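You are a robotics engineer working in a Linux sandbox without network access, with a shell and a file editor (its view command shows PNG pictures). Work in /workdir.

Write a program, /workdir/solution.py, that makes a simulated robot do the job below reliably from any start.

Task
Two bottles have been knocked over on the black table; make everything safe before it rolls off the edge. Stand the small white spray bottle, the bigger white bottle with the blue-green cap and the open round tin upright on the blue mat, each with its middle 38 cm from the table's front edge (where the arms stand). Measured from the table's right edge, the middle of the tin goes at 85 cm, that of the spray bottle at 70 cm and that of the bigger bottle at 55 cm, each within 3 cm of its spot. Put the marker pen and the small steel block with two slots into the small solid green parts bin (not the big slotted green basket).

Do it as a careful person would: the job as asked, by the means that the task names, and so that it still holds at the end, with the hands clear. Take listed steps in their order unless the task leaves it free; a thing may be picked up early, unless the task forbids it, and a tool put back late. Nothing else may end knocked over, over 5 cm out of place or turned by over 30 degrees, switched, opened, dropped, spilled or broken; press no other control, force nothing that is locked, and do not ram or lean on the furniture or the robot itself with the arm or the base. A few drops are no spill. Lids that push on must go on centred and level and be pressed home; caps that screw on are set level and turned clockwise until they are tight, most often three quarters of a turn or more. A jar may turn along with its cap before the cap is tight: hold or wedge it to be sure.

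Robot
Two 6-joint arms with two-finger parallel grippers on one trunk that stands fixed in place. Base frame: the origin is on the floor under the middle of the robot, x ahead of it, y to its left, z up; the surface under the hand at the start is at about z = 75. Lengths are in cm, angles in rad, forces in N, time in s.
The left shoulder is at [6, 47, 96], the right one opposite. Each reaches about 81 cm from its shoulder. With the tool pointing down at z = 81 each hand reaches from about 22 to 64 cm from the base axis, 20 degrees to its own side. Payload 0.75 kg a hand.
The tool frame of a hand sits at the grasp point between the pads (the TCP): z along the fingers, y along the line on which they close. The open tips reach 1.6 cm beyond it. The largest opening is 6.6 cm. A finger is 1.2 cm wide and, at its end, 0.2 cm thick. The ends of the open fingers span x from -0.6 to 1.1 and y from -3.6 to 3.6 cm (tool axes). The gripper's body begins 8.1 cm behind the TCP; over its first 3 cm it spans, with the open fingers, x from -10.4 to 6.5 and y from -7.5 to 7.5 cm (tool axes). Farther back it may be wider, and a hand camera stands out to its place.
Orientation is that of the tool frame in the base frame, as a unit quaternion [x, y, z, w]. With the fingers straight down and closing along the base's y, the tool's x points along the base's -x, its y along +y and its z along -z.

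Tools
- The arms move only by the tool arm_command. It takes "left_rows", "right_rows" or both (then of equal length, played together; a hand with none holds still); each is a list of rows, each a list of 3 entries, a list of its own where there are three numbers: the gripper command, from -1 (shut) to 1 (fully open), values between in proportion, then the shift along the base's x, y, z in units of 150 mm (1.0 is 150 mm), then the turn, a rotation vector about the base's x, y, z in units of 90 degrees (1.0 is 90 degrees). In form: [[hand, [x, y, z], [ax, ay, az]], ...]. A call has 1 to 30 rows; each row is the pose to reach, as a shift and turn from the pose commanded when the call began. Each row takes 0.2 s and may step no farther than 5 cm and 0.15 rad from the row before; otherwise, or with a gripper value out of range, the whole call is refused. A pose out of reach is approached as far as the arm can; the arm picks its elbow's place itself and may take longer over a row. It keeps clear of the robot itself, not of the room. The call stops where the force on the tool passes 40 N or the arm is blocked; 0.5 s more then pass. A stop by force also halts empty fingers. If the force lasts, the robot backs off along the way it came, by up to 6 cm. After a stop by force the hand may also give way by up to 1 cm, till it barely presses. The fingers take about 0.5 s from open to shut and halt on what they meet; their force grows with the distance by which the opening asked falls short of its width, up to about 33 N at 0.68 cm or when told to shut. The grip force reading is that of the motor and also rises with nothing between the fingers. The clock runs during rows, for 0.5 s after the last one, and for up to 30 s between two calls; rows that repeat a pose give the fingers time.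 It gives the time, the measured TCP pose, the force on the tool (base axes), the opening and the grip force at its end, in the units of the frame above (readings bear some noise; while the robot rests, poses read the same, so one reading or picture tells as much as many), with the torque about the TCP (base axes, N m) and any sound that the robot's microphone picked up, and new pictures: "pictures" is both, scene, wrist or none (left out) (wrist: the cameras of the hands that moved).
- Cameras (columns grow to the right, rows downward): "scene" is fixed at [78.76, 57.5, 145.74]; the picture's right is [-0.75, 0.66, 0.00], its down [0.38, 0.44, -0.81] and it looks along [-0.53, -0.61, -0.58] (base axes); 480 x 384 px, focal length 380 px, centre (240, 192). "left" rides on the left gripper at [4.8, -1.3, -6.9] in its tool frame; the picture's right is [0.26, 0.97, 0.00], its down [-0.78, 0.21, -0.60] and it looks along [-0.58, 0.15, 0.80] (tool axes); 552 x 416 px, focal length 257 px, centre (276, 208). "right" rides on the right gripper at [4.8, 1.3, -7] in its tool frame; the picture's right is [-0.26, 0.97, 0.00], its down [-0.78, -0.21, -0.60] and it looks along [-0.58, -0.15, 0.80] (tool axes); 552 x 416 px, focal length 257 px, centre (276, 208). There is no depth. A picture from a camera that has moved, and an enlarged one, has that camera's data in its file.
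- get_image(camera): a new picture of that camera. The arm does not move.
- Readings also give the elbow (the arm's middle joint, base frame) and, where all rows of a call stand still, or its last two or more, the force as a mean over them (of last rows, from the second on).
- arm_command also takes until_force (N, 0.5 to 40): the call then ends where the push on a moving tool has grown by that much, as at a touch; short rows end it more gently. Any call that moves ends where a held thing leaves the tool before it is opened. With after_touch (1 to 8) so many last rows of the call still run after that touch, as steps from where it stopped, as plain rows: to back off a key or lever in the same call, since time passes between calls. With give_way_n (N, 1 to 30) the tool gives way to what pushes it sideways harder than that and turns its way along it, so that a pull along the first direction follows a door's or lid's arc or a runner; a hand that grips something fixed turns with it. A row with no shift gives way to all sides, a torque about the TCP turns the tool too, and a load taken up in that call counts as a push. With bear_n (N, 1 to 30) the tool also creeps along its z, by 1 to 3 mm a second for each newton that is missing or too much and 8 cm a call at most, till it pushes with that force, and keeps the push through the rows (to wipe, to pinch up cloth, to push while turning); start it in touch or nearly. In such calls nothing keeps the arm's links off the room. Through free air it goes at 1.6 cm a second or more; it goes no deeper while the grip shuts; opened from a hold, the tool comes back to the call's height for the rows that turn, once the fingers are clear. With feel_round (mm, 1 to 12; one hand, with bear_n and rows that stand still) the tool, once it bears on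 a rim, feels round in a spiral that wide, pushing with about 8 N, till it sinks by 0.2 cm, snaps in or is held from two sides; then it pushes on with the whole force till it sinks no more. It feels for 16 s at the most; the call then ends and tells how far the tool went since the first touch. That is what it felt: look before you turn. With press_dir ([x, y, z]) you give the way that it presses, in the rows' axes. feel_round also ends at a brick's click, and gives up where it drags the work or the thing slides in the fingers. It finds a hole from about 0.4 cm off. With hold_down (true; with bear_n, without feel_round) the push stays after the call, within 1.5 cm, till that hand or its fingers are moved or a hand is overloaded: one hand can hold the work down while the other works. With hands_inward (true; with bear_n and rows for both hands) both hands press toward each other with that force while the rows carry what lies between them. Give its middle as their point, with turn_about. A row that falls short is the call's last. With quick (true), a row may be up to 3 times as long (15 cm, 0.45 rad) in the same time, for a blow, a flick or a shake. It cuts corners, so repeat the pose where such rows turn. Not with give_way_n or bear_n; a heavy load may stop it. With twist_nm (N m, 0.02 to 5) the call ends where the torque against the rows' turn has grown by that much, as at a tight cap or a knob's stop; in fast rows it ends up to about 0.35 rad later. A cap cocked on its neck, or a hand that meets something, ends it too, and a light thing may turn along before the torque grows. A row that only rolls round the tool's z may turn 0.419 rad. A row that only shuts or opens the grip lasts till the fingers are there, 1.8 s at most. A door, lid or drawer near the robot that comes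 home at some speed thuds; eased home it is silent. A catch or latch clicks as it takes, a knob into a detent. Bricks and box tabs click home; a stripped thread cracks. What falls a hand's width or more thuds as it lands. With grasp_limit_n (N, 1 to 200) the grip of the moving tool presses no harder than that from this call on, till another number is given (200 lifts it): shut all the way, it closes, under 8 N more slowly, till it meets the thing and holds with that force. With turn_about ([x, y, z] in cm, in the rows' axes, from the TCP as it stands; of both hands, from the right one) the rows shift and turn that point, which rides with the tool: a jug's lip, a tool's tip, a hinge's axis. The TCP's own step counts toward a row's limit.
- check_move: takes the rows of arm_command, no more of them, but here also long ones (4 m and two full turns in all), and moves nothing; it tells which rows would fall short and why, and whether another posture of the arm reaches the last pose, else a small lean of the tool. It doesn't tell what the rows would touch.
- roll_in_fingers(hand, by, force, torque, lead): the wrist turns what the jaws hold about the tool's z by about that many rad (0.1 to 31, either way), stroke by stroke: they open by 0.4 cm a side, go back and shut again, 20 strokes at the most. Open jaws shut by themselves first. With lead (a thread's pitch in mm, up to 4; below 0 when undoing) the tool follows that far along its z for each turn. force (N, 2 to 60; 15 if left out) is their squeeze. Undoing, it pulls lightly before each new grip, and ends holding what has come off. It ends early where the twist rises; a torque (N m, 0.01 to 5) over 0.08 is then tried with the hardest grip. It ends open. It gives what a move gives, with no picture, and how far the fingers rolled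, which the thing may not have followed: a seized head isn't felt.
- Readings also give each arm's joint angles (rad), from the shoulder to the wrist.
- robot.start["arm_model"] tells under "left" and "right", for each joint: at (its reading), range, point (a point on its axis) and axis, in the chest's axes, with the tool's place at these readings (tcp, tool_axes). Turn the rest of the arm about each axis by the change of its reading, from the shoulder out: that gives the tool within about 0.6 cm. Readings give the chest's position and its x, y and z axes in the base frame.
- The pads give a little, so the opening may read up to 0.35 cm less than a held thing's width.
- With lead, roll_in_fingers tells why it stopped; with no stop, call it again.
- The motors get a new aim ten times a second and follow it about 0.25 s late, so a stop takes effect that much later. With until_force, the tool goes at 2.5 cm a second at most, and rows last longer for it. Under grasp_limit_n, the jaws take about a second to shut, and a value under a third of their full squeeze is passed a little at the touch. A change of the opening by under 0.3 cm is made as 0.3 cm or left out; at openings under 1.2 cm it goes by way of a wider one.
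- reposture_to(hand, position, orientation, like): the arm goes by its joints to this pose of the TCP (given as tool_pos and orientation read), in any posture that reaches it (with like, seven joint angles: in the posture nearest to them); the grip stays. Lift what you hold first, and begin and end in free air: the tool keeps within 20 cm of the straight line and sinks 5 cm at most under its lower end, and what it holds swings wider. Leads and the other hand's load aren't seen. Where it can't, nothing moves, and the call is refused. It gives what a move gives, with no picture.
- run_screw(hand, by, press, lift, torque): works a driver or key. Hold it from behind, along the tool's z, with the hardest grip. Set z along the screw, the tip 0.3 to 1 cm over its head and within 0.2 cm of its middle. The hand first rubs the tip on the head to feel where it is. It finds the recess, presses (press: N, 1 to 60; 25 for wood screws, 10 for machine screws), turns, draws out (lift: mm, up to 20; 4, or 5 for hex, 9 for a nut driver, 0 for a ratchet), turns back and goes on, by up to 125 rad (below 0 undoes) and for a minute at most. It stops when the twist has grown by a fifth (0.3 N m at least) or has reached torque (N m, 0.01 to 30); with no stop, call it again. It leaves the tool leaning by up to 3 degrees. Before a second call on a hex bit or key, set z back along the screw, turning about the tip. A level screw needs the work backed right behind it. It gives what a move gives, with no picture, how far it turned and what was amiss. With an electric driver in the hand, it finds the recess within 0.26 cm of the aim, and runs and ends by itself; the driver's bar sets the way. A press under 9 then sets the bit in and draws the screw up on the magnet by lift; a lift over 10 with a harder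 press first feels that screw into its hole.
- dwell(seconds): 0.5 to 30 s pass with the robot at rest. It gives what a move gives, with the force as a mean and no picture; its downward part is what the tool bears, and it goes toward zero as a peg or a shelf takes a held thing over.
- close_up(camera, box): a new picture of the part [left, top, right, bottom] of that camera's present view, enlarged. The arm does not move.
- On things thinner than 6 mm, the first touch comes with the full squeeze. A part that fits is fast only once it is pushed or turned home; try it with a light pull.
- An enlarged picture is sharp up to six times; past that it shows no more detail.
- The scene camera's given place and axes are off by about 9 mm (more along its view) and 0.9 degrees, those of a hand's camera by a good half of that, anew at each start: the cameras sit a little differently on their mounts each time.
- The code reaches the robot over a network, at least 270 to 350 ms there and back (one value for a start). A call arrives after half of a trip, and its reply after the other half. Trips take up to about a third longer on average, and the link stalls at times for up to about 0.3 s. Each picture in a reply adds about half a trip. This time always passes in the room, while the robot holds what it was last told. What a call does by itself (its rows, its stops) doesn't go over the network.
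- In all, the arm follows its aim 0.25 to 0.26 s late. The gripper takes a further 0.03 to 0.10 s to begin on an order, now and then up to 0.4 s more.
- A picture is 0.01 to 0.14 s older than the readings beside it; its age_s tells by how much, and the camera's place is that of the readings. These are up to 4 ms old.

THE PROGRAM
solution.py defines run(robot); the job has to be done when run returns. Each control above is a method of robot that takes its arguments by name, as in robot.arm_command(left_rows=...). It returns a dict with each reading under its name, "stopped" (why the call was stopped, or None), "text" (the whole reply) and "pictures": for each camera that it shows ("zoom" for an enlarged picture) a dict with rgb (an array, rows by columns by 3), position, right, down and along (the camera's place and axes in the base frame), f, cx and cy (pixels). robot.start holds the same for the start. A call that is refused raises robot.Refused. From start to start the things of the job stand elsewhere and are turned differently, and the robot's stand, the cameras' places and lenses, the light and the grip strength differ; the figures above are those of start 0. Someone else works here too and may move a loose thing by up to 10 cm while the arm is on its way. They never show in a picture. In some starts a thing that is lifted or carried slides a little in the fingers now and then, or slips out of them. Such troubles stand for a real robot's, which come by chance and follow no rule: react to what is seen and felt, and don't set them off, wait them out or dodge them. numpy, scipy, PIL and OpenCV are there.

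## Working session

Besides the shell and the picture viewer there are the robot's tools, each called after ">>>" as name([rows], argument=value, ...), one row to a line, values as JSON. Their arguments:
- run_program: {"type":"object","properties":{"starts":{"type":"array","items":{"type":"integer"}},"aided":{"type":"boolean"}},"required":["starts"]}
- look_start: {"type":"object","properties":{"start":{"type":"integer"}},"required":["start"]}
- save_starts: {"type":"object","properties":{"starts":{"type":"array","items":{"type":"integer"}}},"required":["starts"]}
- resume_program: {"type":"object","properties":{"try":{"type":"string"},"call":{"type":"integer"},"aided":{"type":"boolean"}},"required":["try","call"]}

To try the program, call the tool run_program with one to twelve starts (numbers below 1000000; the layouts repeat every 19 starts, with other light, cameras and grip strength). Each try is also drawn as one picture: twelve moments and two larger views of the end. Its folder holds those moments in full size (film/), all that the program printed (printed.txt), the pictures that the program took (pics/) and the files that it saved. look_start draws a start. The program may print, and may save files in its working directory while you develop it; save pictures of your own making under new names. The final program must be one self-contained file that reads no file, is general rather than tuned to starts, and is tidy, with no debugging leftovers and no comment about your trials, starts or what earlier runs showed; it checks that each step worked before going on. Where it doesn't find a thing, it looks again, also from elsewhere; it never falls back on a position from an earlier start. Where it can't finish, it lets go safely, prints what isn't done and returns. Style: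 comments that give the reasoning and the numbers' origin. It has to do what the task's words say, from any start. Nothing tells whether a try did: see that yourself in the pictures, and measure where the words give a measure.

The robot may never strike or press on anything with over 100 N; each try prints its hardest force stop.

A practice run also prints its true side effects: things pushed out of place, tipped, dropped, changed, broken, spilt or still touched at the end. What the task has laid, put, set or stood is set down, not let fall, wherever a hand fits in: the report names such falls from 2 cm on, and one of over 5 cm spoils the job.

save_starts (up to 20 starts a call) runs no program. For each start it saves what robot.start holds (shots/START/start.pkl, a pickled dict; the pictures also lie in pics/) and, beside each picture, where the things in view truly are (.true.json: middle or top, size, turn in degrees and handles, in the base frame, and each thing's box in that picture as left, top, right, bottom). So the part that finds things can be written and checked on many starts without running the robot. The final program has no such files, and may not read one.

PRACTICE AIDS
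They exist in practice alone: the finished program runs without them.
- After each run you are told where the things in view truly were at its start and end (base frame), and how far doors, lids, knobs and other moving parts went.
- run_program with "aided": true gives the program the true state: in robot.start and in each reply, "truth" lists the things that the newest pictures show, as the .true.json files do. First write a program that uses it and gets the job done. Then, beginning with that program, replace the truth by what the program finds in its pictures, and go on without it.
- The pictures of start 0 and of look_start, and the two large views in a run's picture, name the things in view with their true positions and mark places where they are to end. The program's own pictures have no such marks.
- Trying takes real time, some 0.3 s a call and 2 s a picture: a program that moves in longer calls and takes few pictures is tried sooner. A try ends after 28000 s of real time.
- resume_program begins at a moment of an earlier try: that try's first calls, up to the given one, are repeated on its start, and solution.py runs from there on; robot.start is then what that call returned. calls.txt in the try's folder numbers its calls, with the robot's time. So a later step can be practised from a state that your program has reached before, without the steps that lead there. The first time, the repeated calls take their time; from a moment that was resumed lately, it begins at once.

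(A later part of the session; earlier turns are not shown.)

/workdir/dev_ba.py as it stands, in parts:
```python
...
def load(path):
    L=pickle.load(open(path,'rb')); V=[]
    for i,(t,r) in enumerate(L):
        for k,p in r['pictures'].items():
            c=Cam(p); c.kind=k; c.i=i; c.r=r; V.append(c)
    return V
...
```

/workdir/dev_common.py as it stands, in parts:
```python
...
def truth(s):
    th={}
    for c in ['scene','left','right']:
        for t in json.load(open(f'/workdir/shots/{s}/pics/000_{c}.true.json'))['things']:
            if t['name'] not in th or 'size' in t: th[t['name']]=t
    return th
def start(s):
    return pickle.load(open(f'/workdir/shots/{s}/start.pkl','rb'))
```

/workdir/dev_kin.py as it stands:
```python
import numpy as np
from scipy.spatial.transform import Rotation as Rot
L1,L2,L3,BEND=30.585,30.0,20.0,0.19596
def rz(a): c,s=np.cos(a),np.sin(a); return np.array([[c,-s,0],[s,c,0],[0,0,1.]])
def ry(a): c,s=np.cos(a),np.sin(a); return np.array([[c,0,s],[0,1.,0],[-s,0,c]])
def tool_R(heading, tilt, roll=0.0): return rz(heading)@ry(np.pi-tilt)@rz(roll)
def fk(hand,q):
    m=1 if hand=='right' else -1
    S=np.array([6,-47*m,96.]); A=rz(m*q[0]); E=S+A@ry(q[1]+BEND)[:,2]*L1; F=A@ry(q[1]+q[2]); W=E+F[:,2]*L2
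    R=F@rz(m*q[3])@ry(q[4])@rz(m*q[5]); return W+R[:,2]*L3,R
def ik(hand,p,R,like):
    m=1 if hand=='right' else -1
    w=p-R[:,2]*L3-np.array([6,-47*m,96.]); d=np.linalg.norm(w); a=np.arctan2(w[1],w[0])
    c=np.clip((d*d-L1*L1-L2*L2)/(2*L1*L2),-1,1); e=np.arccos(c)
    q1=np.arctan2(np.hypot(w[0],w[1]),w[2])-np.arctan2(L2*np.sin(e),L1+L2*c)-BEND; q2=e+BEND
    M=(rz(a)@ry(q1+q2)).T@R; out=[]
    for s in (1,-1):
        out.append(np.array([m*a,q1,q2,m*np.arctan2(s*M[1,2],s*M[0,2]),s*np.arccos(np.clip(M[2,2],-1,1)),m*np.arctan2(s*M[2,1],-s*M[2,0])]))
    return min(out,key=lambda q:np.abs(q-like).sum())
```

```bash
cd /workdir; { cat dev_kin.py; cat <<'EOF'
import pickle
IDX=[0,1,3,4,5,6]
class Arm:
    def __init__(s,robot,h,log):
        s.robot,s.h,s.log=robot,h,log; s.r=robot.start; s.q=np.array(s.r[h+'_joint angles'])[IDX]; s.aim=s.q.copy(); s.grip=1.0
        s.lead={1:np.array([4,-3,4,5,5,7])*1e-3,-1:np.array([-4,-38,-19,-5,-7,-7])*1e-3}
    def drive(s,path,step=3.0,pictures='none'):
        q=s.q; lead=s.aim-q; aims=[s.aim]; way=np.zeros(6)
        for nxt in path:
            dq=nxt-q; mv=np.abs(dq)>0.003; way=np.where(mv,np.sign(dq),way)
            lead=np.where(mv,np.where(dq>0,s.lead[1],s.lead[-1]),lead); a=nxt+lead
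            (p0,R0),(p1,R1)=fk(s.h,aims[-1]),fk(s.h,a)
            n=int(max(1,np.ceil(np.linalg.norm(p1-p0)/step),np.ceil(np.abs(a-aims[-1]).sum()/0.3),np.ceil(Rot.from_matrix(R1@R0.T).magnitude()/0.125)))
            a0=aims[-1]; aims+=[a0+(a-a0)*k/n for k in range(1,n+1)]; q=nxt
        for i in range(0,len(aims)-1,30):
            p0,R0=fk(s.h,aims[i]); rows=[]
            for a in aims[i+1:i+31]:
                p,R=fk(s.h,a); rows.append([s.grip,((p-p0)/15).tolist(),(Rot.from_matrix(R@R0.T).as_rotvec()/(np.pi/2)).tolist()])
            r=s.robot.arm_command(**{s.h+'_rows':rows})
        s.aim=aims[-1]; s.r=r; s.q=np.array(r[s.h+'_joint angles'])[IDX]
        print(s.h[0],r['clock'],len(aims)-1,'err',fk(s.h,s.q)[0]-fk(s.h,path[-1])[0],'dq',np.round((s.q-path[-1])*1e3),'lead',np.round((s.aim-s.q)*1e3),way,r['stopped'])
        if r['stopped']: s.aim=s.q.copy()
    def goto(s,x,y,z,h,t,r,like=None):
        m=1 if s.h=='right' else -1; d=np.radians
        q=ik(s.h,np.array([x,y*m,z],float),tool_R(d(h)*m,d(t),d(r)*m),np.array([.5,0,1,0,1.5 if t<70 else -0.7,d(r)]))
        s.drive([s.q+(q-s.q)*k/4 for k in range(1,5)])
    def shot(s,tag):
        r=s.robot.get_image(camera=s.h); r.pop('truth',None); r={**s.r,**r}; r.pop('truth',None); s.log.append((tag,r))
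def run(robot):
    np.set_printoptions(precision=2,suppress=True,linewidth=200)
    log=[('start',robot.start)]
    A={h:Arm(robot,h,log) for h in('right','left')}
    A['left'].goto(24,-50,110,0,-8,0)
    for h in('right','left'):
        a=A[h]
        for P in [(24,-50,110,0,-8,0),(22,-24,110,10,-6,0),(24,-6,110,20,0,0),(52,-12,103,35,45,0),(42,-8,108,45,20,135),(44,-46,108,0,10,160),(40,-30,112,25,10,-70)]:
            a.goto(*P); a.shot('survey')
        for P in [(36,-10,97,45,0,-60),(50,-14,98,37,20,10),(60,-10,100,35,85,0)]:
            a.goto(*P); a.shot('check')
        a.goto(24,-50,110,0,-8,0)
    p=robot.start['pictures']['scene']; Rm=np.array([p['right'],p['down'],p['along']])
    for y in(-36,0,36):
        q=Rm@(np.array([40,y,78])-p['position']); c=q[:2]/q[2]*p['f']+[p['cx'],p['cy']]
        w=min(max(62*p['f']/q[2],160),300); c=np.clip(c,[w/2,w*.4],[480-w/2,384-w*.4])
        r=robot.close_up(camera='scene',box=[int(c[0]-w/2),int(c[1]-w*.4),int(c[0]+w/2),int(c[1]+w*.4)]); log.append(('zoom',r))
    pickle.dump(log,open('log.pkl','wb'))
EOF
} > solution.py; cp solution.py dev_collect1.py
```

```text
(no output)
```

>>> run_program(starts=[2,6])

```text
start 2: the program ran to its end; ended at 93 s after 48 calls; force stops 0; side effects: none; picture: runs/006_start2/film.png
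truly, at the start (base frame, cm): white spray bottle middle [32.0, 5.4, 80.4], turned -90.0 degrees; blue mat top [54.0, 5.0, 75.0], turned -90.0 degrees; refill bottle middle [34.0, -13.2, 82.9], turned -90.0 degrees; cream tin middle [26.9, 24.9, 78.3], turned 40.0 degrees; gauge block middle [37.3, -2.2, 76.0], turned -138.0 degrees; green spare bin middle [28.0, -38.1, 78.7], turned 0.0 degrees; marker pen middle [32.5, 9.8, 75.9], turned -17.0 degrees; refill cap middle [34.0, -13.2, 90.4], turned -90.0 degrees; spray button middle [32.0, 5.4, 87.8], slid to -0.0 (shut 0.0, open 0.5); spray head middle [32.0, 5.4, 81.3], turned -90.0 degrees; counter key middle [42.9, -34.0, 80.8], slid to -0.0 (shut 0.0, open 0.6); tally counter middle [42.5, -34.0, 77.3], turned -90.0 degrees
truly, at the end (base frame, cm): white spray bottle middle [32.0, 5.4, 80.4], turned -90.0 degrees; refill bottle middle [34.0, -13.2, 82.9], turned -90.0 degrees; cream tin middle [26.9, 24.9, 78.3], turned 40.0 degrees; gauge block middle [37.3, -2.2, 76.0], turned -138.0 degrees; green spare bin middle [28.0, -38.1, 78.7], turned 0.0 degrees; marker pen middle [32.5, 9.8, 75.9], turned -17.0 degrees; grey clip middle [65.2, -7.1, 75.2], turned 132.0 degrees; grey clip middle [61.7, 16.9, 75.2], turned -7.0 degrees; grey clip middle [67.0, -4.9, 75.2], turned -21.0 degrees; grey clip middle [68.6, -5.4, 75.4], turned -149.0 degrees; grey clip middle [69.1, -7.1, 75.2], turned 9.0 degrees; grey clip middle [68.8, 8.6, 75.2], turned 143.0 degrees; grey clip middle [66.3, -2.8, 75.2], turned 164.0 degrees; grey clip middle [67.9, -3.4, 75.2], turned 59.0 degrees; grey clip middle [69.4, -3.1, 75.5], turned -171.0 degrees; grey clip middle [70.8, 8.7, 75.2], turned 168.0 degrees
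truly, parts that move: spray button slides from 0 (shut) to 5 (open) mm: -0 at the start, -0 to -0 on the way, -0 at the end; counter key slides from 0 (shut) to 6 (open) mm: -0 at the start, -0 to -0 on the way, -0 at the end; parts scale tare button slides from 0 (shut) to 2 (open) mm: -0 at the start, -0 to -0 on the way, -0 at the end; reset knob turns from 0 (shut) to 360 (open) degrees: -0 at the start, -0 to -0 on the way, -0 at the end
 [ 12.  -1. -22. -21.  19.  17.] lead [ -8.  -2.   3.  26. -14. -10.] [ 1.  1. -1.  1.  1.  1.] None
r 27.5 15 err [-0.24 -0.05  1.05] dq [ 11.  -5. -29. -23.  35.  16.] lead [-15. -33.  33.  28. -30.  -9.] [-1. -1.  1.  1.  1.  1.] None
r 37.0 37 err [-0.12 -0.01  0.91] dq [-10.  11. -45.  22.  46. -14.] lead [ 14. -14.  26. -17. -41.   7.] [ 1.  1. -1.  1.  1. -1.] None
r 40.5 11 err [ 0.06 -0.04  0.83] dq [ -9.  -2. -24.  19.  28. -12.] lead [ 13.  -1.   5. -24. -35.  19.] [ 1.  1. -1. -1. -1.  1.] None
r 44.1 12 err [-0.04 -0.39  0.33] dq [-11. -16.  16.  18.  -7. -17.] lead [  7.  13. -11. -23.  -0.  24.] [-1.  1.  0. -1. -1.  1.] None
r 47.2 12 err [-0.88 -0.11 -1.89] dq [   4.  -50. -115.  568.  551. -533.] lead [  -8.   47.  119. -573. -558.  526.] [-1.  1.  1. -1. -1. -1.] None
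r 48.7 26 err [ 35.25  39.59 -12.03] dq [  738.   979.  -396.   628. -1819.  -417.] lead [ -742. -1017.   400.  -633.  1824.   424.] [-1. -1.  1. -1.  1.  1.] None
l 50.3 4 err [-0.29  0.3   0.67] dq [-23. -14. -14.   4.  12. -14.] lead [ 27.  11.  18. -17. -19.  21.] [ 1.  1.  1.  0. -1.  1.] None
l 54.0 12 err [-0.09  0.16  0.97] dq [ -2. -24. -11.   1.   1.   7.] lead [ 6. 21. -8.  4. -8. -0.] [ 1.  1. -1.  1. -1.  1.] None
l 56.9 8 err [-0.19  0.15  0.77] dq [  4. -19.   3.  -3.  -6.   9.] lead [  0.  16. -22.  -2.  11.  -2.] [ 1.  1. -1. -1.  1.  1.] None
l 60.5 12 err [-0.05  0.17  0.43] dq [ -7.  -8.  -2.  29.   8. -37.] lead [  3. -30.   6. -34. -15.  30.] [-1. -1.  1. -1. -1. -1.] None
l 65.8 20 err [-0.2  -0.05  0.83] dq [ 12.   1. -29. -22.  26.  14.] lead [ -8.  -4.  10.  27. -21.  -7.] [ 1.  1. -1.  1.  1.  1.] None
l 70.0 15 err [-0.2   0.02  0.64] dq [  9.   4. -27. -18.  37.  12.] lead [-13. -42.  31.  23. -32.  -5.] [-1. -1.  1.  1.  1.  1.] None
l 79.5 37 err [-0.18 -0.05  0.95] dq [ -9.   7. -41.  24.  41.  -7.] lead [ 13. -10.  22. -19. -36.  -0.] [ 1.  1. -1.  1.  1. -1.] None
l 83.0 11 err [ 0.16 -0.06  0.88] dq [ -8.  -0. -29.  16.  27.  -5.] lead [ 12.  -3.  10. -21. -34.  12.] [ 1.  1. -1. -1. -1.  1.] None
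l 86.7 12 err [-0.1   0.39  0.09] dq [ -8. -14.  20.  11.  -9. -13.] lead [  4.  11. -10. -16.   2.  20.] [-1.  1.  0. -1. -1.  1.] None
l 89.8 12 err [-0.84  0.17 -1.9 ] dq [   6.  -50. -112.  423.  540. -383.] lead [ -10.   47.  116. -428. -547.  376.] [-1.  1.  1. -1. -1. -1.] None
l 91.2 25 err [ 35.19 -39.7  -12.06] dq [  742.   980.  -396.   497. -1824.  -290.] lead [ -746. -1018.   400.  -502.  1829.   297.] [-1. -1.  1. -1.  1.  1.] None

start 6: the program ran to its end; ended at 101 s after 48 calls; force stops 0; side effects: none; picture: runs/006_start6/film.png
truly, at the start (base frame, cm): white spray bottle middle [37.0, 5.4, 80.4], turned -90.0 degrees; blue mat top [59.0, 5.0, 75.0], turned -90.0 degrees; refill bottle middle [46.6, -23.9, 77.9], turned 45.0 degrees; cream tin middle [32.7, 14.8, 78.3], turned 151.0 degrees; gauge block middle [35.6, -9.4, 76.0], turned 133.0 degrees; green spare bin middle [27.2, -44.9, 78.7], turned 137.0 degrees; marker pen middle [36.4, 1.4, 75.9], turned -12.0 degrees; spray button middle [37.0, 5.4, 87.8], slid to -0.0 (shut 0.0, open 0.5); spray head middle [37.0, 5.4, 81.3], turned -90.0 degrees; counter key middle [47.9, -34.0, 80.8], slid to -0.0 (shut 0.0, open 0.6); reset knob middle [47.7, -36.9, 78.0], turned to -0.0 degrees (shut 0.0, open 360.0); parts scale tare button middle [46.4, -57.3, 76.9], slid to -0.0 (shut 0.0, open 0.2); tally counter middle [47.5, -34.0, 77.3], turned -90.0 degrees; parts scale middle [55.0, -51.8, 75.9], turned -90.0 degrees; refill cap middle [51.9, -29.2, 77.9], turned 45.0 degrees
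truly, at the end (base frame, cm): white spray bottle middle [37.0, 5.4, 80.4], turned -90.0 degrees; blue mat top [59.0, 5.0, 75.0], turned -90.0 degrees; refill bottle middle [46.6, -23.9, 77.9], turned 45.0 degrees; cream tin middle [32.7, 14.8, 78.3], turned 151.0 degrees; gauge block middle [35.6, -9.4, 76.0], turned 133.0 degrees; green spare bin middle [27.2, -44.9, 78.7], turned 137.0 degrees; marker pen middle [36.4, 1.4, 75.9], turned -12.0 degrees; spray button middle [37.0, 5.4, 87.8], slid to -0.0 (shut 0.0, open 0.5); grey clip middle [66.7, 16.9, 75.2], turned -7.0 degrees; spray head middle [37.0, 5.4, 81.3], turned -90.0 degrees; grey clip middle [73.8, 8.6, 75.2], turned 143.0 degrees; grey clip middle [75.8, 8.7, 75.2], turned 168.0 degrees; curved strip middle [73.2, -0.8, 75.5], turned -147.0 degrees; grey clip middle [66.0, -6.1, 75.2], turned 156.0 degrees; grey clip middle [71.3, -2.8, 75.2], turned 164.0 degrees; long curved strip middle [77.9, 11.0, 76.5], turned 91.0 degrees
truly, parts that move: spray button slides from 0 (shut) to 5 (open) mm: -0 at the start, -0 to -0 on the way, -0 at the end; counter key slides from 0 (shut) to 6 (open) mm: -0 at the start, -0 to -0 on the way, -0 at the end; reset knob turns from 0 (shut) to 360 (open) degrees: -0 at the start, -0 to -0 on the way, -0 at the end; parts scale tare button slides from 0 (shut) to 2 (open) mm: -0 at the start, -0 to -0 on the way, -0 at the end
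1.] None
r 23.1 20 err [-0.07  0.21  0.53] dq [  7.  15. -43.  -8.  34.   8.] lead [ -3. -18.  24.  13. -29.  -1.] [ 1.  1. -1.  1.  1.  1.] None
r 27.5 15 err [-0.19 -0.01  0.71] dq [  2.   6. -32.  -4.  42.   7.] lead [ -6. -44.  36.   9. -37.  -0.] [-1. -1.  1.  1.  1.  1.] None
r 37.1 37 err [-0.57 -0.09  1.87] dq [ -9. -33. -20.  26.  13. -11.] lead [ 13. -11.   1. -17.  -8.   4.] [ 1.  0. -1.  0.  1. -1.] None
r 41.1 12 err [-0.01  0.17  0.61] dq [ -2. -13.   1.  12.  -8.  -3.] lead [  6.  10. -20. -17.   1.  10.] [ 1.  1. -1. -1. -1.  1.] None
r 44.9 12 err [ 0.35 -0.26  0.65] dq [ -2. -14.   6. -17. -16.   1.] lead [ -2.  11. -25.  -0.   9.   6.] [-1.  1. -1.  0. -1.  1.] None
r 48.7 12 err [-0.11 -0.05  0.09] dq [ -1.  -3.   7. -10.  -8.  -1.] lead [-3.  0. -3.  5.  1. -6.] [-1.  1.  1. -1. -1. -1.] None
r 54.6 22 err [-0.22  0.04  0.84] dq [ -7. -28. -12.   7.   0.  -9.] lead [  3. -10.  16.  -2.   5.   2.] [-1. -1.  1.  1.  1. -1.] None
l 56.3 4 err [-0.21  0.13  0.9 ] dq [-26. -11. -24.  16.  19. -20.] lead [ 30.   8.  28. -21. -26.  27.] [ 1.  1.  1. -1. -1.  1.] None
l 60.1 12 err [-0.04  0.13  1.1 ] dq [ -7. -22. -17.   7.   5.   3.] lead [ 11.  19.  -2.  -2. -12.   4.] [ 1.  1. -1.  1. -1.  1.] None
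l 63.1 8 err [-0.13  0.22  0.9 ] dq [ -0. -22.   3.   2.  -6.   7.] lead [  4.  19. -22.  -7.  11.   0.] [ 1.  1. -1. -1.  1.  1.] None
l 66.9 12 err [0.08 0.22 0.32] dq [-12.  -5.  -3.  44.   6. -56.] lead [  8. -33.   7. -49. -13.  49.] [-1. -1.  1. -1. -1. -1.] None
l 72.4 20 err [0.62 0.69 0.93] dq [ 12.  -1. -26. -78.  22.  14.] lead [ -8.  -2.   7.  29. -17.  -7.] [ 1.  1. -1.  0.  1.  1.] None
l 76.8 15 err [-0.14 -0.05  1.06] dq [ 15.  -1. -34. -26.  37.  12.] lead [-19. -37.  38.  31. -32.  -5.] [-1. -1.  1.  1.  1.  1.] None
l 86.8 37 err [-0.09  0.15  1.  ] dq [-16.  11. -48.  26.  50. -16.] lead [ 20. -14.  29. -21. -45.   9.] [ 1.  1. -1.  1.  1. -1.] None
l 90.4 11 err [-0.    0.11  1.02] dq [ -8.  -6. -24.  17.  32.  -6.] lead [ 12.   3.   5. -22. -39.  13.] [ 1.  1. -1. -1. -1.  1.] None
l 94.2 12 err [-0.12  0.23  0.43] dq [ -9. -14.   9.  22.   0. -15.] lead [  5.  11.  -4. -27.  -7.  22.] [-1.  1.  0. -1. -1.  1.] None
l 97.6 12 err [-0.76  0.15 -1.81] dq [   1.  -49. -117.  700.  551. -660.] lead [  -5.   46.  121. -705. -558.  653.] [-1.  1.  1. -1. -1. -1.] None
l 99.3 26 err [ 35.24 -39.84 -11.8 ] dq [  740.   980.  -400.   810. -1821.  -597.] lead [ -744. -1018.   404.  -815.  1826.   604.] [-1. -1.  1. -1.  1.  1.] None
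```

```bash
cd /workdir; python3 - <<'EOF'
s=open('dev_collect1.py').read()
s=s.replace("        s.drive([s.q+(q-s.q)*k/4 for k in range(1,5)])","""        a=q+np.where(q>s.q,s.lead[1],s.lead[-1]); p,R=fk(s.h,a)
        s.r=s.robot.reposture_to(hand=s.h,position=p.tolist(),orientation=Rot.from_matrix(R).as_quat().tolist(),like=np.insert(a,2,0).tolist())
        way=np.sign(q-s.q); s.aim=a; s.q=np.array(s.r[s.h+'_joint angles'])[IDX]
        print(s.h[0],s.r['clock'],'err',fk(s.h,s.q)[0]-fk(s.h,q)[0],'lead',np.round((s.aim-s.q)*1e3),way,s.r['stopped'])""")
s=s.replace("def run(robot):","OUT=open('dbg.txt','w')\nimport functools\nprint=functools.partial(print,file=OUT,flush=True)\ndef run(robot):")
s=s.replace("a.goto(*P); a.shot('check')","""a.goto(*P); a.shot('check')
            if P[0]==50:
                p,R=fk(h,a.q)
                for dz in (-3,3):
                    a.drive([ik(h,p+R[:,2]*(-dz)*k/2+(R[:,2]*3 if dz>0 else 0),R,a.q) for k in (1,2)])""")
open('solution.py','w').write(s); open('dev_collect1.py','w').write(s)
EOF
```

```text
(no output)
```

>>> run_program(starts=[3,5,13,14,10,18])

```text
start 3: the program ran to its end; ended at 72 s after 50 calls; force stops 0; side effects: none; picture: runs/007_start3/film.png
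truly, at the start (base frame, cm): white spray bottle middle [38.5, 10.7, 77.2], turned -57.0 degrees; blue mat top [54.0, 5.0, 75.0], turned -90.0 degrees; refill bottle middle [34.0, -13.2, 82.9], turned -90.0 degrees; cream tin middle [28.3, 23.5, 78.3], turned 117.0 degrees; gauge block middle [39.8, -19.7, 76.0], turned -91.0 degrees; green spare bin middle [27.0, -40.2, 78.7], turned -151.0 degrees; marker pen middle [33.8, 2.4, 75.9], turned 124.0 degrees; refill cap middle [34.0, -13.2, 90.4], turned -90.0 degrees; spray head middle [39.3, 11.2, 77.1], turned -57.0 degrees; spray button middle [44.7, 14.7, 77.1], slid to -0.0 (shut 0.0, open 0.5); counter key middle [42.9, -34.0, 80.8], slid to -0.0 (shut 0.0, open 0.6); tally counter middle [42.5, -34.0, 77.3], turned -90.0 degrees; reset knob middle [42.7, -36.9, 78.0], turned to -0.0 degrees (shut 0.0, open 360.0)
truly, at the end (base frame, cm): white spray bottle middle [38.5, 10.7, 77.2], turned -57.0 degrees; blue mat top [54.0, 5.0, 75.0], turned -90.0 degrees; refill bottle middle [34.0, -13.2, 82.9], turned -90.0 degrees; cream tin middle [28.3, 23.5, 78.3], turned 117.0 degrees; gauge block middle [39.8, -19.7, 76.0], turned -91.0 degrees; green spare bin middle [27.0, -40.2, 78.7], turned -151.0 degrees; marker pen middle [33.8, 2.4, 75.9], turned 124.0 degrees; counter key middle [42.9, -34.0, 80.8], slid to -0.0 (shut 0.0, open 0.6); parts scale tare button middle [41.4, -57.3, 76.9], slid to -0.0 (shut 0.0, open 0.2); reset knob middle [42.7, -36.9, 78.0], turned to -0.0 degrees (shut 0.0, open 360.0); tally counter middle [42.5, -34.0, 77.3], turned -90.0 degrees; refill cap middle [34.0, -13.2, 90.4], turned -90.0 degrees; parts scale middle [50.0, -51.8, 75.9], turned -90.0 degrees
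truly, parts that move: spray button slides from 0 (shut) to 5 (open) mm: -0 at the start, -0 to -0 on the way, -0 at the end; counter key slides from 0 (shut) to 6 (open) mm: -0 at the start, -0 to -0 on the way, -0 at the end; reset knob turns from 0 (shut) to 360 (open) degrees: -0 at the start, -0 to -0 on the way, -0 at the end; parts scale tare button slides from 0 (shut) to 2 (open) mm: -0 at the start, -0 to -0 on the way, -0 at the end

start 5: the program ran to its end; ended at 72 s after 50 calls; force stops 0; side effects: none; picture: runs/007_start5/film.png
truly, at the start (base frame, cm): white spray bottle middle [36.9, 5.4, 80.4], turned -91.0 degrees; blue mat top [59.0, 5.0, 75.0], turned -90.0 degrees; refill bottle middle [39.0, -13.2, 82.9], turned -90.0 degrees; cream tin middle [30.6, 34.3, 78.3], turned -124.0 degrees; gauge block middle [46.5, -14.9, 76.0], turned 119.0 degrees; green spare bin middle [30.1, -45.0, 78.7], turned -146.0 degrees; marker pen middle [43.3, -1.7, 75.8], turned 10.0 degrees; refill cap middle [39.0, -13.2, 90.4], turned -90.0 degrees; spray button middle [36.9, 5.4, 87.8], slid to -0.0 (shut 0.0, open 0.5); spray head middle [36.9, 5.4, 81.3], turned -91.0 degrees; counter key middle [47.9, -34.0, 80.8], slid to -0.0 (shut 0.0, open 0.6)
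truly, at the end (base frame, cm): white spray bottle middle [36.9, 5.4, 80.4], turned -91.0 degrees; blue mat top [59.0, 5.0, 75.0], turned -90.0 degrees; refill bottle middle [39.0, -13.2, 82.9], turned -90.0 degrees; cream tin middle [30.6, 34.3, 78.3], turned -124.0 degrees; gauge block middle [46.5, -14.9, 76.0], turned 119.0 degrees; green spare bin middle [30.1, -45.0, 78.7], turned -146.0 degrees; marker pen middle [43.3, -1.7, 75.8], turned 10.0 degrees; parts scale tare button middle [46.4, -57.3, 76.9], slid to -0.0 (shut 0.0, open 0.2); counter key middle [47.9, -34.0, 80.8], slid to -0.0 (shut 0.0, open 0.6); reset knob middle [47.7, -36.9, 78.0], turned to -0.0 degrees (shut 0.0, open 360.0); tally counter middle [47.5, -34.0, 77.3], turned -90.0 degrees; refill cap middle [39.0, -13.2, 90.4], turned -90.0 degrees
truly, parts that move: spray button slides from 0 (shut) to 5 (open) mm: -0 at the start, -0 to -0 on the way, -0 at the end; counter key slides from 0 (shut) to 6 (open) mm: -0 at the start, -0 to -0 on the way, -0 at the end; parts scale tare button slides from 0 (shut) to 2 (open) mm: -0 at the start, -0 to -0 on the way, -0 at the end; reset knob turns from 0 (shut) to 360 (open) degrees: -0 at the start, -0 to -0 on the way, -0 at the end

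start 13: the program ran to its end; ended at 73 s after 50 calls; force stops 0; side effects: none; picture: runs/007_start13/film.png
truly, at the start (base frame, cm): white spray bottle middle [42.0, 30.6, 80.4], turned -89.0 degrees; blue mat top [64.0, 30.0, 75.0], turned -90.0 degrees; refill bottle middle [44.1, 11.7, 82.9], turned -90.0 degrees; cream tin middle [39.3, 53.9, 78.3], turned -62.0 degrees; gauge block middle [30.3, 13.5, 76.0], turned -148.0 degrees; green spare bin middle [29.8, -21.1, 78.7], turned -164.0 degrees; marker pen middle [39.6, 14.2, 75.9], turned -114.0 degrees; spray button middle [42.0, 30.6, 87.8], slid to -0.0 (shut 0.0, open 0.5); spray head middle [42.0, 30.6, 81.3], turned -89.0 degrees; refill cap middle [44.1, 11.7, 90.4], turned -90.0 degrees
truly, at the end (base frame, cm): white spray bottle middle [42.0, 30.6, 80.4], turned -89.0 degrees; blue mat top [64.0, 30.0, 75.0], turned -90.0 degrees; refill bottle middle [44.1, 11.7, 82.9], turned -90.0 degrees; cream tin middle [39.3, 53.9, 78.3], turned -62.0 degrees; gauge block middle [30.3, 13.5, 76.0], turned -148.0 degrees; green spare bin middle [29.8, -21.1, 78.7], turned -164.0 degrees; marker pen middle [39.6, 14.2, 75.9], turned -114.0 degrees; spray button middle [42.0, 30.6, 87.8], slid to -0.0 (shut 0.0, open 0.5); spray head middle [42.0, 30.6, 81.3], turned -89.0 degrees
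truly, parts that move: spray button slides from 0 (shut) to 5 (open) mm: -0 at the start, -0 to -0 on the way, -0 at the end; counter key slides from 0 (shut) to 6 (open) mm: -0 at the start, -0 to -0 on the way, -0 at the end; reset knob turns from 0 (shut) to 360 (open) degrees: -0 at the start, -0 to -0 on the way, -0 at the end; parts scale tare button slides from 0 (shut) to 2 (open) mm: -0 at the start, -0 to -0 on the way, -0 at the end

start 14: the program ran to its end; ended at 71 s after 50 calls; force stops 0; side effects: none; picture: runs/007_start14/film.png
truly, at the start (base frame, cm): white spray bottle middle [42.0, 5.4, 80.4], turned -90.0 degrees; blue mat top [64.0, 5.0, 75.0], turned -90.0 degrees; refill bottle middle [44.0, -13.2, 82.9], turned -90.0 degrees; cream tin middle [38.0, 30.0, 78.3], turned -118.0 degrees; gauge block middle [44.5, -24.0, 76.0], turned 115.0 degrees; green spare bin middle [31.2, -43.9, 78.7], turned -64.0 degrees; marker pen middle [42.2, 14.4, 75.9], turned -165.0 degrees; refill cap middle [44.0, -13.2, 90.4], turned -90.0 degrees; spray button middle [42.0, 5.4, 87.8], slid to -0.0 (shut 0.0, open 0.5); spray head middle [42.0, 5.4, 81.3], turned -90.0 degrees
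truly, at the end (base frame, cm): white spray bottle middle [42.0, 5.4, 80.4], turned -90.0 degrees; blue mat top [64.0, 5.0, 75.0], turned -90.0 degrees; refill bottle middle [44.0, -13.2, 82.9], turned -90.0 degrees; cream tin middle [38.0, 30.0, 78.3], turned -118.0 degrees; gauge block middle [44.5, -24.0, 76.0], turned 115.0 degrees; green spare bin middle [31.2, -43.9, 78.7], turned -64.0 degrees; marker pen middle [42.2, 14.4, 75.9], turned -165.0 degrees; parts scale tare button middle [51.4, -57.3, 76.9], slid to -0.0 (shut 0.0, open 0.2); counter key middle [52.9, -34.0, 80.8], slid to -0.0 (shut 0.0, open 0.6)
truly, parts that move: spray button slides from 0 (shut) to 5 (open) mm: -0 at the start, -0 to -0 on the way, -0 at the end; parts scale tare button slides from 0 (shut) to 2 (open) mm: -0 at the start, -0 to -0 on the way, -0 at the end; counter key slides from 0 (shut) to 6 (open) mm: -0 at the start, -0 to -0 on the way, -0 at the end; reset knob turns from 0 (shut) to 360 (open) degrees: -0 at the start, -0 to -0 on the way, -0 at the end

start 10: the program ran to its end; ended at 74 s after 50 calls; force stops 0; side effects: none; picture: runs/007_start10/film.png
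truly, at the start (base frame, cm): white spray bottle middle [46.7, 10.0, 77.2], turned 96.0 degrees; blue mat top [64.0, 5.0, 75.0], turned -90.0 degrees; refill bottle middle [44.0, -13.2, 82.9], turned -90.0 degrees; cream tin middle [38.4, 30.6, 78.3], turned 151.0 degrees; gauge block middle [37.0, -3.4, 76.0], turned -174.0 degrees; green spare bin middle [30.7, -45.6, 78.7], turned -133.0 degrees; marker pen middle [39.6, 7.5, 75.8], turned -99.0 degrees; refill cap middle [44.0, -13.2, 90.4], turned -90.0 degrees; spray head middle [47.6, 10.1, 77.2], turned 96.0 degrees; spray button middle [54.0, 10.8, 77.2], slid to -0.0 (shut 0.0, open 0.5)
truly, at the end (base frame, cm): white spray bottle middle [46.7, 10.0, 77.2], turned 96.0 degrees; blue mat top [64.0, 5.0, 75.0], turned -90.0 degrees; refill bottle middle [44.0, -13.2, 82.9], turned -90.0 degrees; cream tin middle [38.4, 30.6, 78.3], turned 151.0 degrees; gauge block middle [37.0, -3.4, 76.0], turned -174.0 degrees; green spare bin middle [30.7, -45.6, 78.7], turned -133.0 degrees; marker pen middle [39.6, 7.5, 75.8], turned -99.0 degrees; parts scale tare button middle [51.4, -57.3, 76.9], slid to -0.0 (shut 0.0, open 0.2); counter key middle [52.9, -34.0, 80.8], slid to -0.0 (shut 0.0, open 0.6)
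truly, parts that move: spray button slides from 0 (shut) to 5 (open) mm: -0 at the start, -0 to -0 on the way, -0 at the end; counter key slides from 0 (shut) to 6 (open) mm: -0 at the start, -0 to -0 on the way, -0 at the end; parts scale tare button slides from 0 (shut) to 2 (open) mm: -0 at the start, -0 to -0 on the way, -0 at the end; reset knob turns from 0 (shut) to 360 (open) degrees: -0 at the start, -0 to -0 on the way, -0 at the end

start 18: the program ran to its end; ended at 70 s after 50 calls; force stops 0; side effects: none; picture: runs/007_start18/film.png
truly, at the start (base frame, cm): white spray bottle middle [30.6, 9.2, 77.2], turned 171.0 degrees; blue mat top [54.0, 0.0, 75.0], turned -90.0 degrees; refill bottle middle [34.0, -18.2, 82.9], turned -90.0 degrees; cream tin middle [24.7, 10.0, 78.3], turned 110.0 degrees; gauge block middle [31.6, -7.0, 76.0], turned 65.0 degrees; green spare bin middle [28.3, -26.3, 78.7], turned 72.0 degrees; marker pen middle [32.0, -1.0, 75.8], turned 0.0 degrees; refill cap middle [34.0, -18.2, 90.4], turned -90.0 degrees; spray head middle [30.7, 10.2, 77.2], turned 171.0 degrees; spray button middle [31.7, 16.5, 77.2], slid to -0.0 (shut 0.0, open 0.5); counter key middle [42.9, -39.0, 80.8], slid to -0.0 (shut 0.0, open 0.6); tally counter middle [42.5, -39.0, 77.3], turned -90.0 degrees; reset knob middle [42.7, -41.9, 78.0], turned to -0.0 degrees (shut 0.0, open 360.0)
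truly, at the end (base frame, cm): white spray bottle middle [30.6, 9.2, 77.2], turned 171.0 degrees; blue mat top [54.0, 0.0, 75.0], turned -90.0 degrees; refill bottle middle [34.0, -18.2, 82.9], turned -90.0 degrees; cream tin middle [24.7, 10.0, 78.3], turned 110.0 degrees; gauge block middle [31.6, -7.0, 76.0], turned 65.0 degrees; green spare bin middle [28.3, -26.3, 78.7], turned 72.0 degrees; marker pen middle [32.0, -1.0, 75.8], turned 0.0 degrees; counter key middle [42.9, -39.0, 80.8], slid to -0.0 (shut 0.0, open 0.6); reset knob middle [42.7, -41.9, 78.0], turned to -0.0 degrees (shut 0.0, open 360.0); refill cap middle [34.0, -18.2, 90.4], turned -90.0 degrees; parts scale tare button middle [41.4, -62.3, 76.9], slid to -0.0 (shut 0.0, open 0.2); tally counter middle [42.5, -39.0, 77.3], turned -90.0 degrees; parts scale middle [50.0, -56.8, 75.9], turned -90.0 degrees
truly, parts that move: spray button slides from 0 (shut) to 5 (open) mm: -0 at the start, -0 to -0 on the way, -0 at the end; counter key slides from 0 (shut) to 6 (open) mm: -0 at the start, -0 to -0 on the way, -0 at the end; reset knob turns from 0 (shut) to 360 (open) degrees: -0 at the start, -0 to -0 on the way, -0 at the end; parts scale tare button slides from 0 (shut) to 2 (open) mm: -0 at the start, -0 to -0 on the way, -0 at the end
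```

```bash
cd /workdir; head -16 runs/007_start3/dbg.txt | cut -c1-150; python3 -c "
import pickle,numpy as np,cv2
L=pickle.load(open('runs/007_start3/log.pkl','rb'))
w=[r['pictures']['right']['rgb'] for t,r in L[1:] if 'right' in r['pictures']]
w2=[r['pictures']['left']['rgb'] for t,r in L[1:] if 'left' in r['pictures']]
cv2.imwrite('view/w.png',np.vstack([np.hstack(q) for q in (w[0:3],w[4:7],[w2[0],w2[5],w2[6]])])[:,:,::-1])
"
```

```text
l 2.2 err [-0.29  0.02  0.3 ] lead [ -4. -15.   0.  -2.  -2.   0.] [-1. -1.  1. -1. -1. -1.] None
r 4.6 err [-0.35 -0.04  0.26] lead [ -4. -18.   0.   0.   5.  -1.] [-1. -1.  1. -1.  1. -1.] None
r 7.3 err [0.02 0.05 0.23] lead [  4.   3. -16.   5.  -3.   6.] [ 1.  1. -1.  1. -1.  1.] None
r 9.6 err [-0.03 -0.    0.05] lead [  2.  -2. -19.  -2.   6.   3.] [ 1.  1. -1. -1.  1.  1.] None
r 12.6 err [ 0.05 -0.01 -0.46] lead [ -6. -47.   7.   7. -13. -10.] [-1. -1.  1. -1. -1. -1.] None
r 15.8 err [-0.09  0.15  0.05] lead [  2.  -4. -16.   1.   5.   6.] [ 1.  1. -1.  1.  1.  1.] None
r 18.1 err [-0.09  0.06  0.14] lead [ -3. -32.   1.  -0.   7.   7.] [-1. -1.  1.  1.  1.  1.] None
r 22.8 err [ 0.01 -0.08  0.16] lead [  2.  -3. -14.   2.  -0.  -3.] [ 1.  1. -1. -1.  1. -1.] None
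r 24.7 err [0.01 0.15 0.17] lead [  3.  -3. -14.   2.  -7.   3.] [ 1.  1. -1.  1. -1.  1.] None
r 27.1 err [ 0.19 -0.07  0.01] lead [ -2.  -6. -14.  -2.  -7.  10.] [-1.  1. -1. -1. -1.  1.] None
r 28.8 2 err [ 0.03 -0.17 -0.27] dq [-2.  4.  2. -3.  2.  9.] lead [ 0. -7.  2.  1. -9.  1.] [ 0.  1.  1.  0. -1.  0.] None
r 30.2 3 err [ 0.08 -0.08 -0.39] dq [ -2.   7.   0.  -0.  -0. -10.] lead [  2. -45. -19.   1.   5.   3.] [ 0. -1. -1.  0.  1. -1.] None
r 33.1 err [ 0.01 -0.03 -0.41] lead [-3. -9.  2.  0. -6.  2.] [-1.  1.  1. -1. -1. -1.] None
r 37.2 err [-0.21  0.07  0.24] lead [ -2. -22.   2.   1.   7.   2.] [-1. -1.  1.  1.  1. -1.] None
l 38.3 err [-0.01 -0.01  0.21] lead [ -0.   4. -16.   1.   7.   4.] [-1.  1. -1.  1.  1.  1.] None
l 41.0 err [ 0.08 -0.05  0.18] lead [  9.   1. -16.  -0.  -3.   9.] [ 1.  1. -1.  1. -1.  1.] None
```

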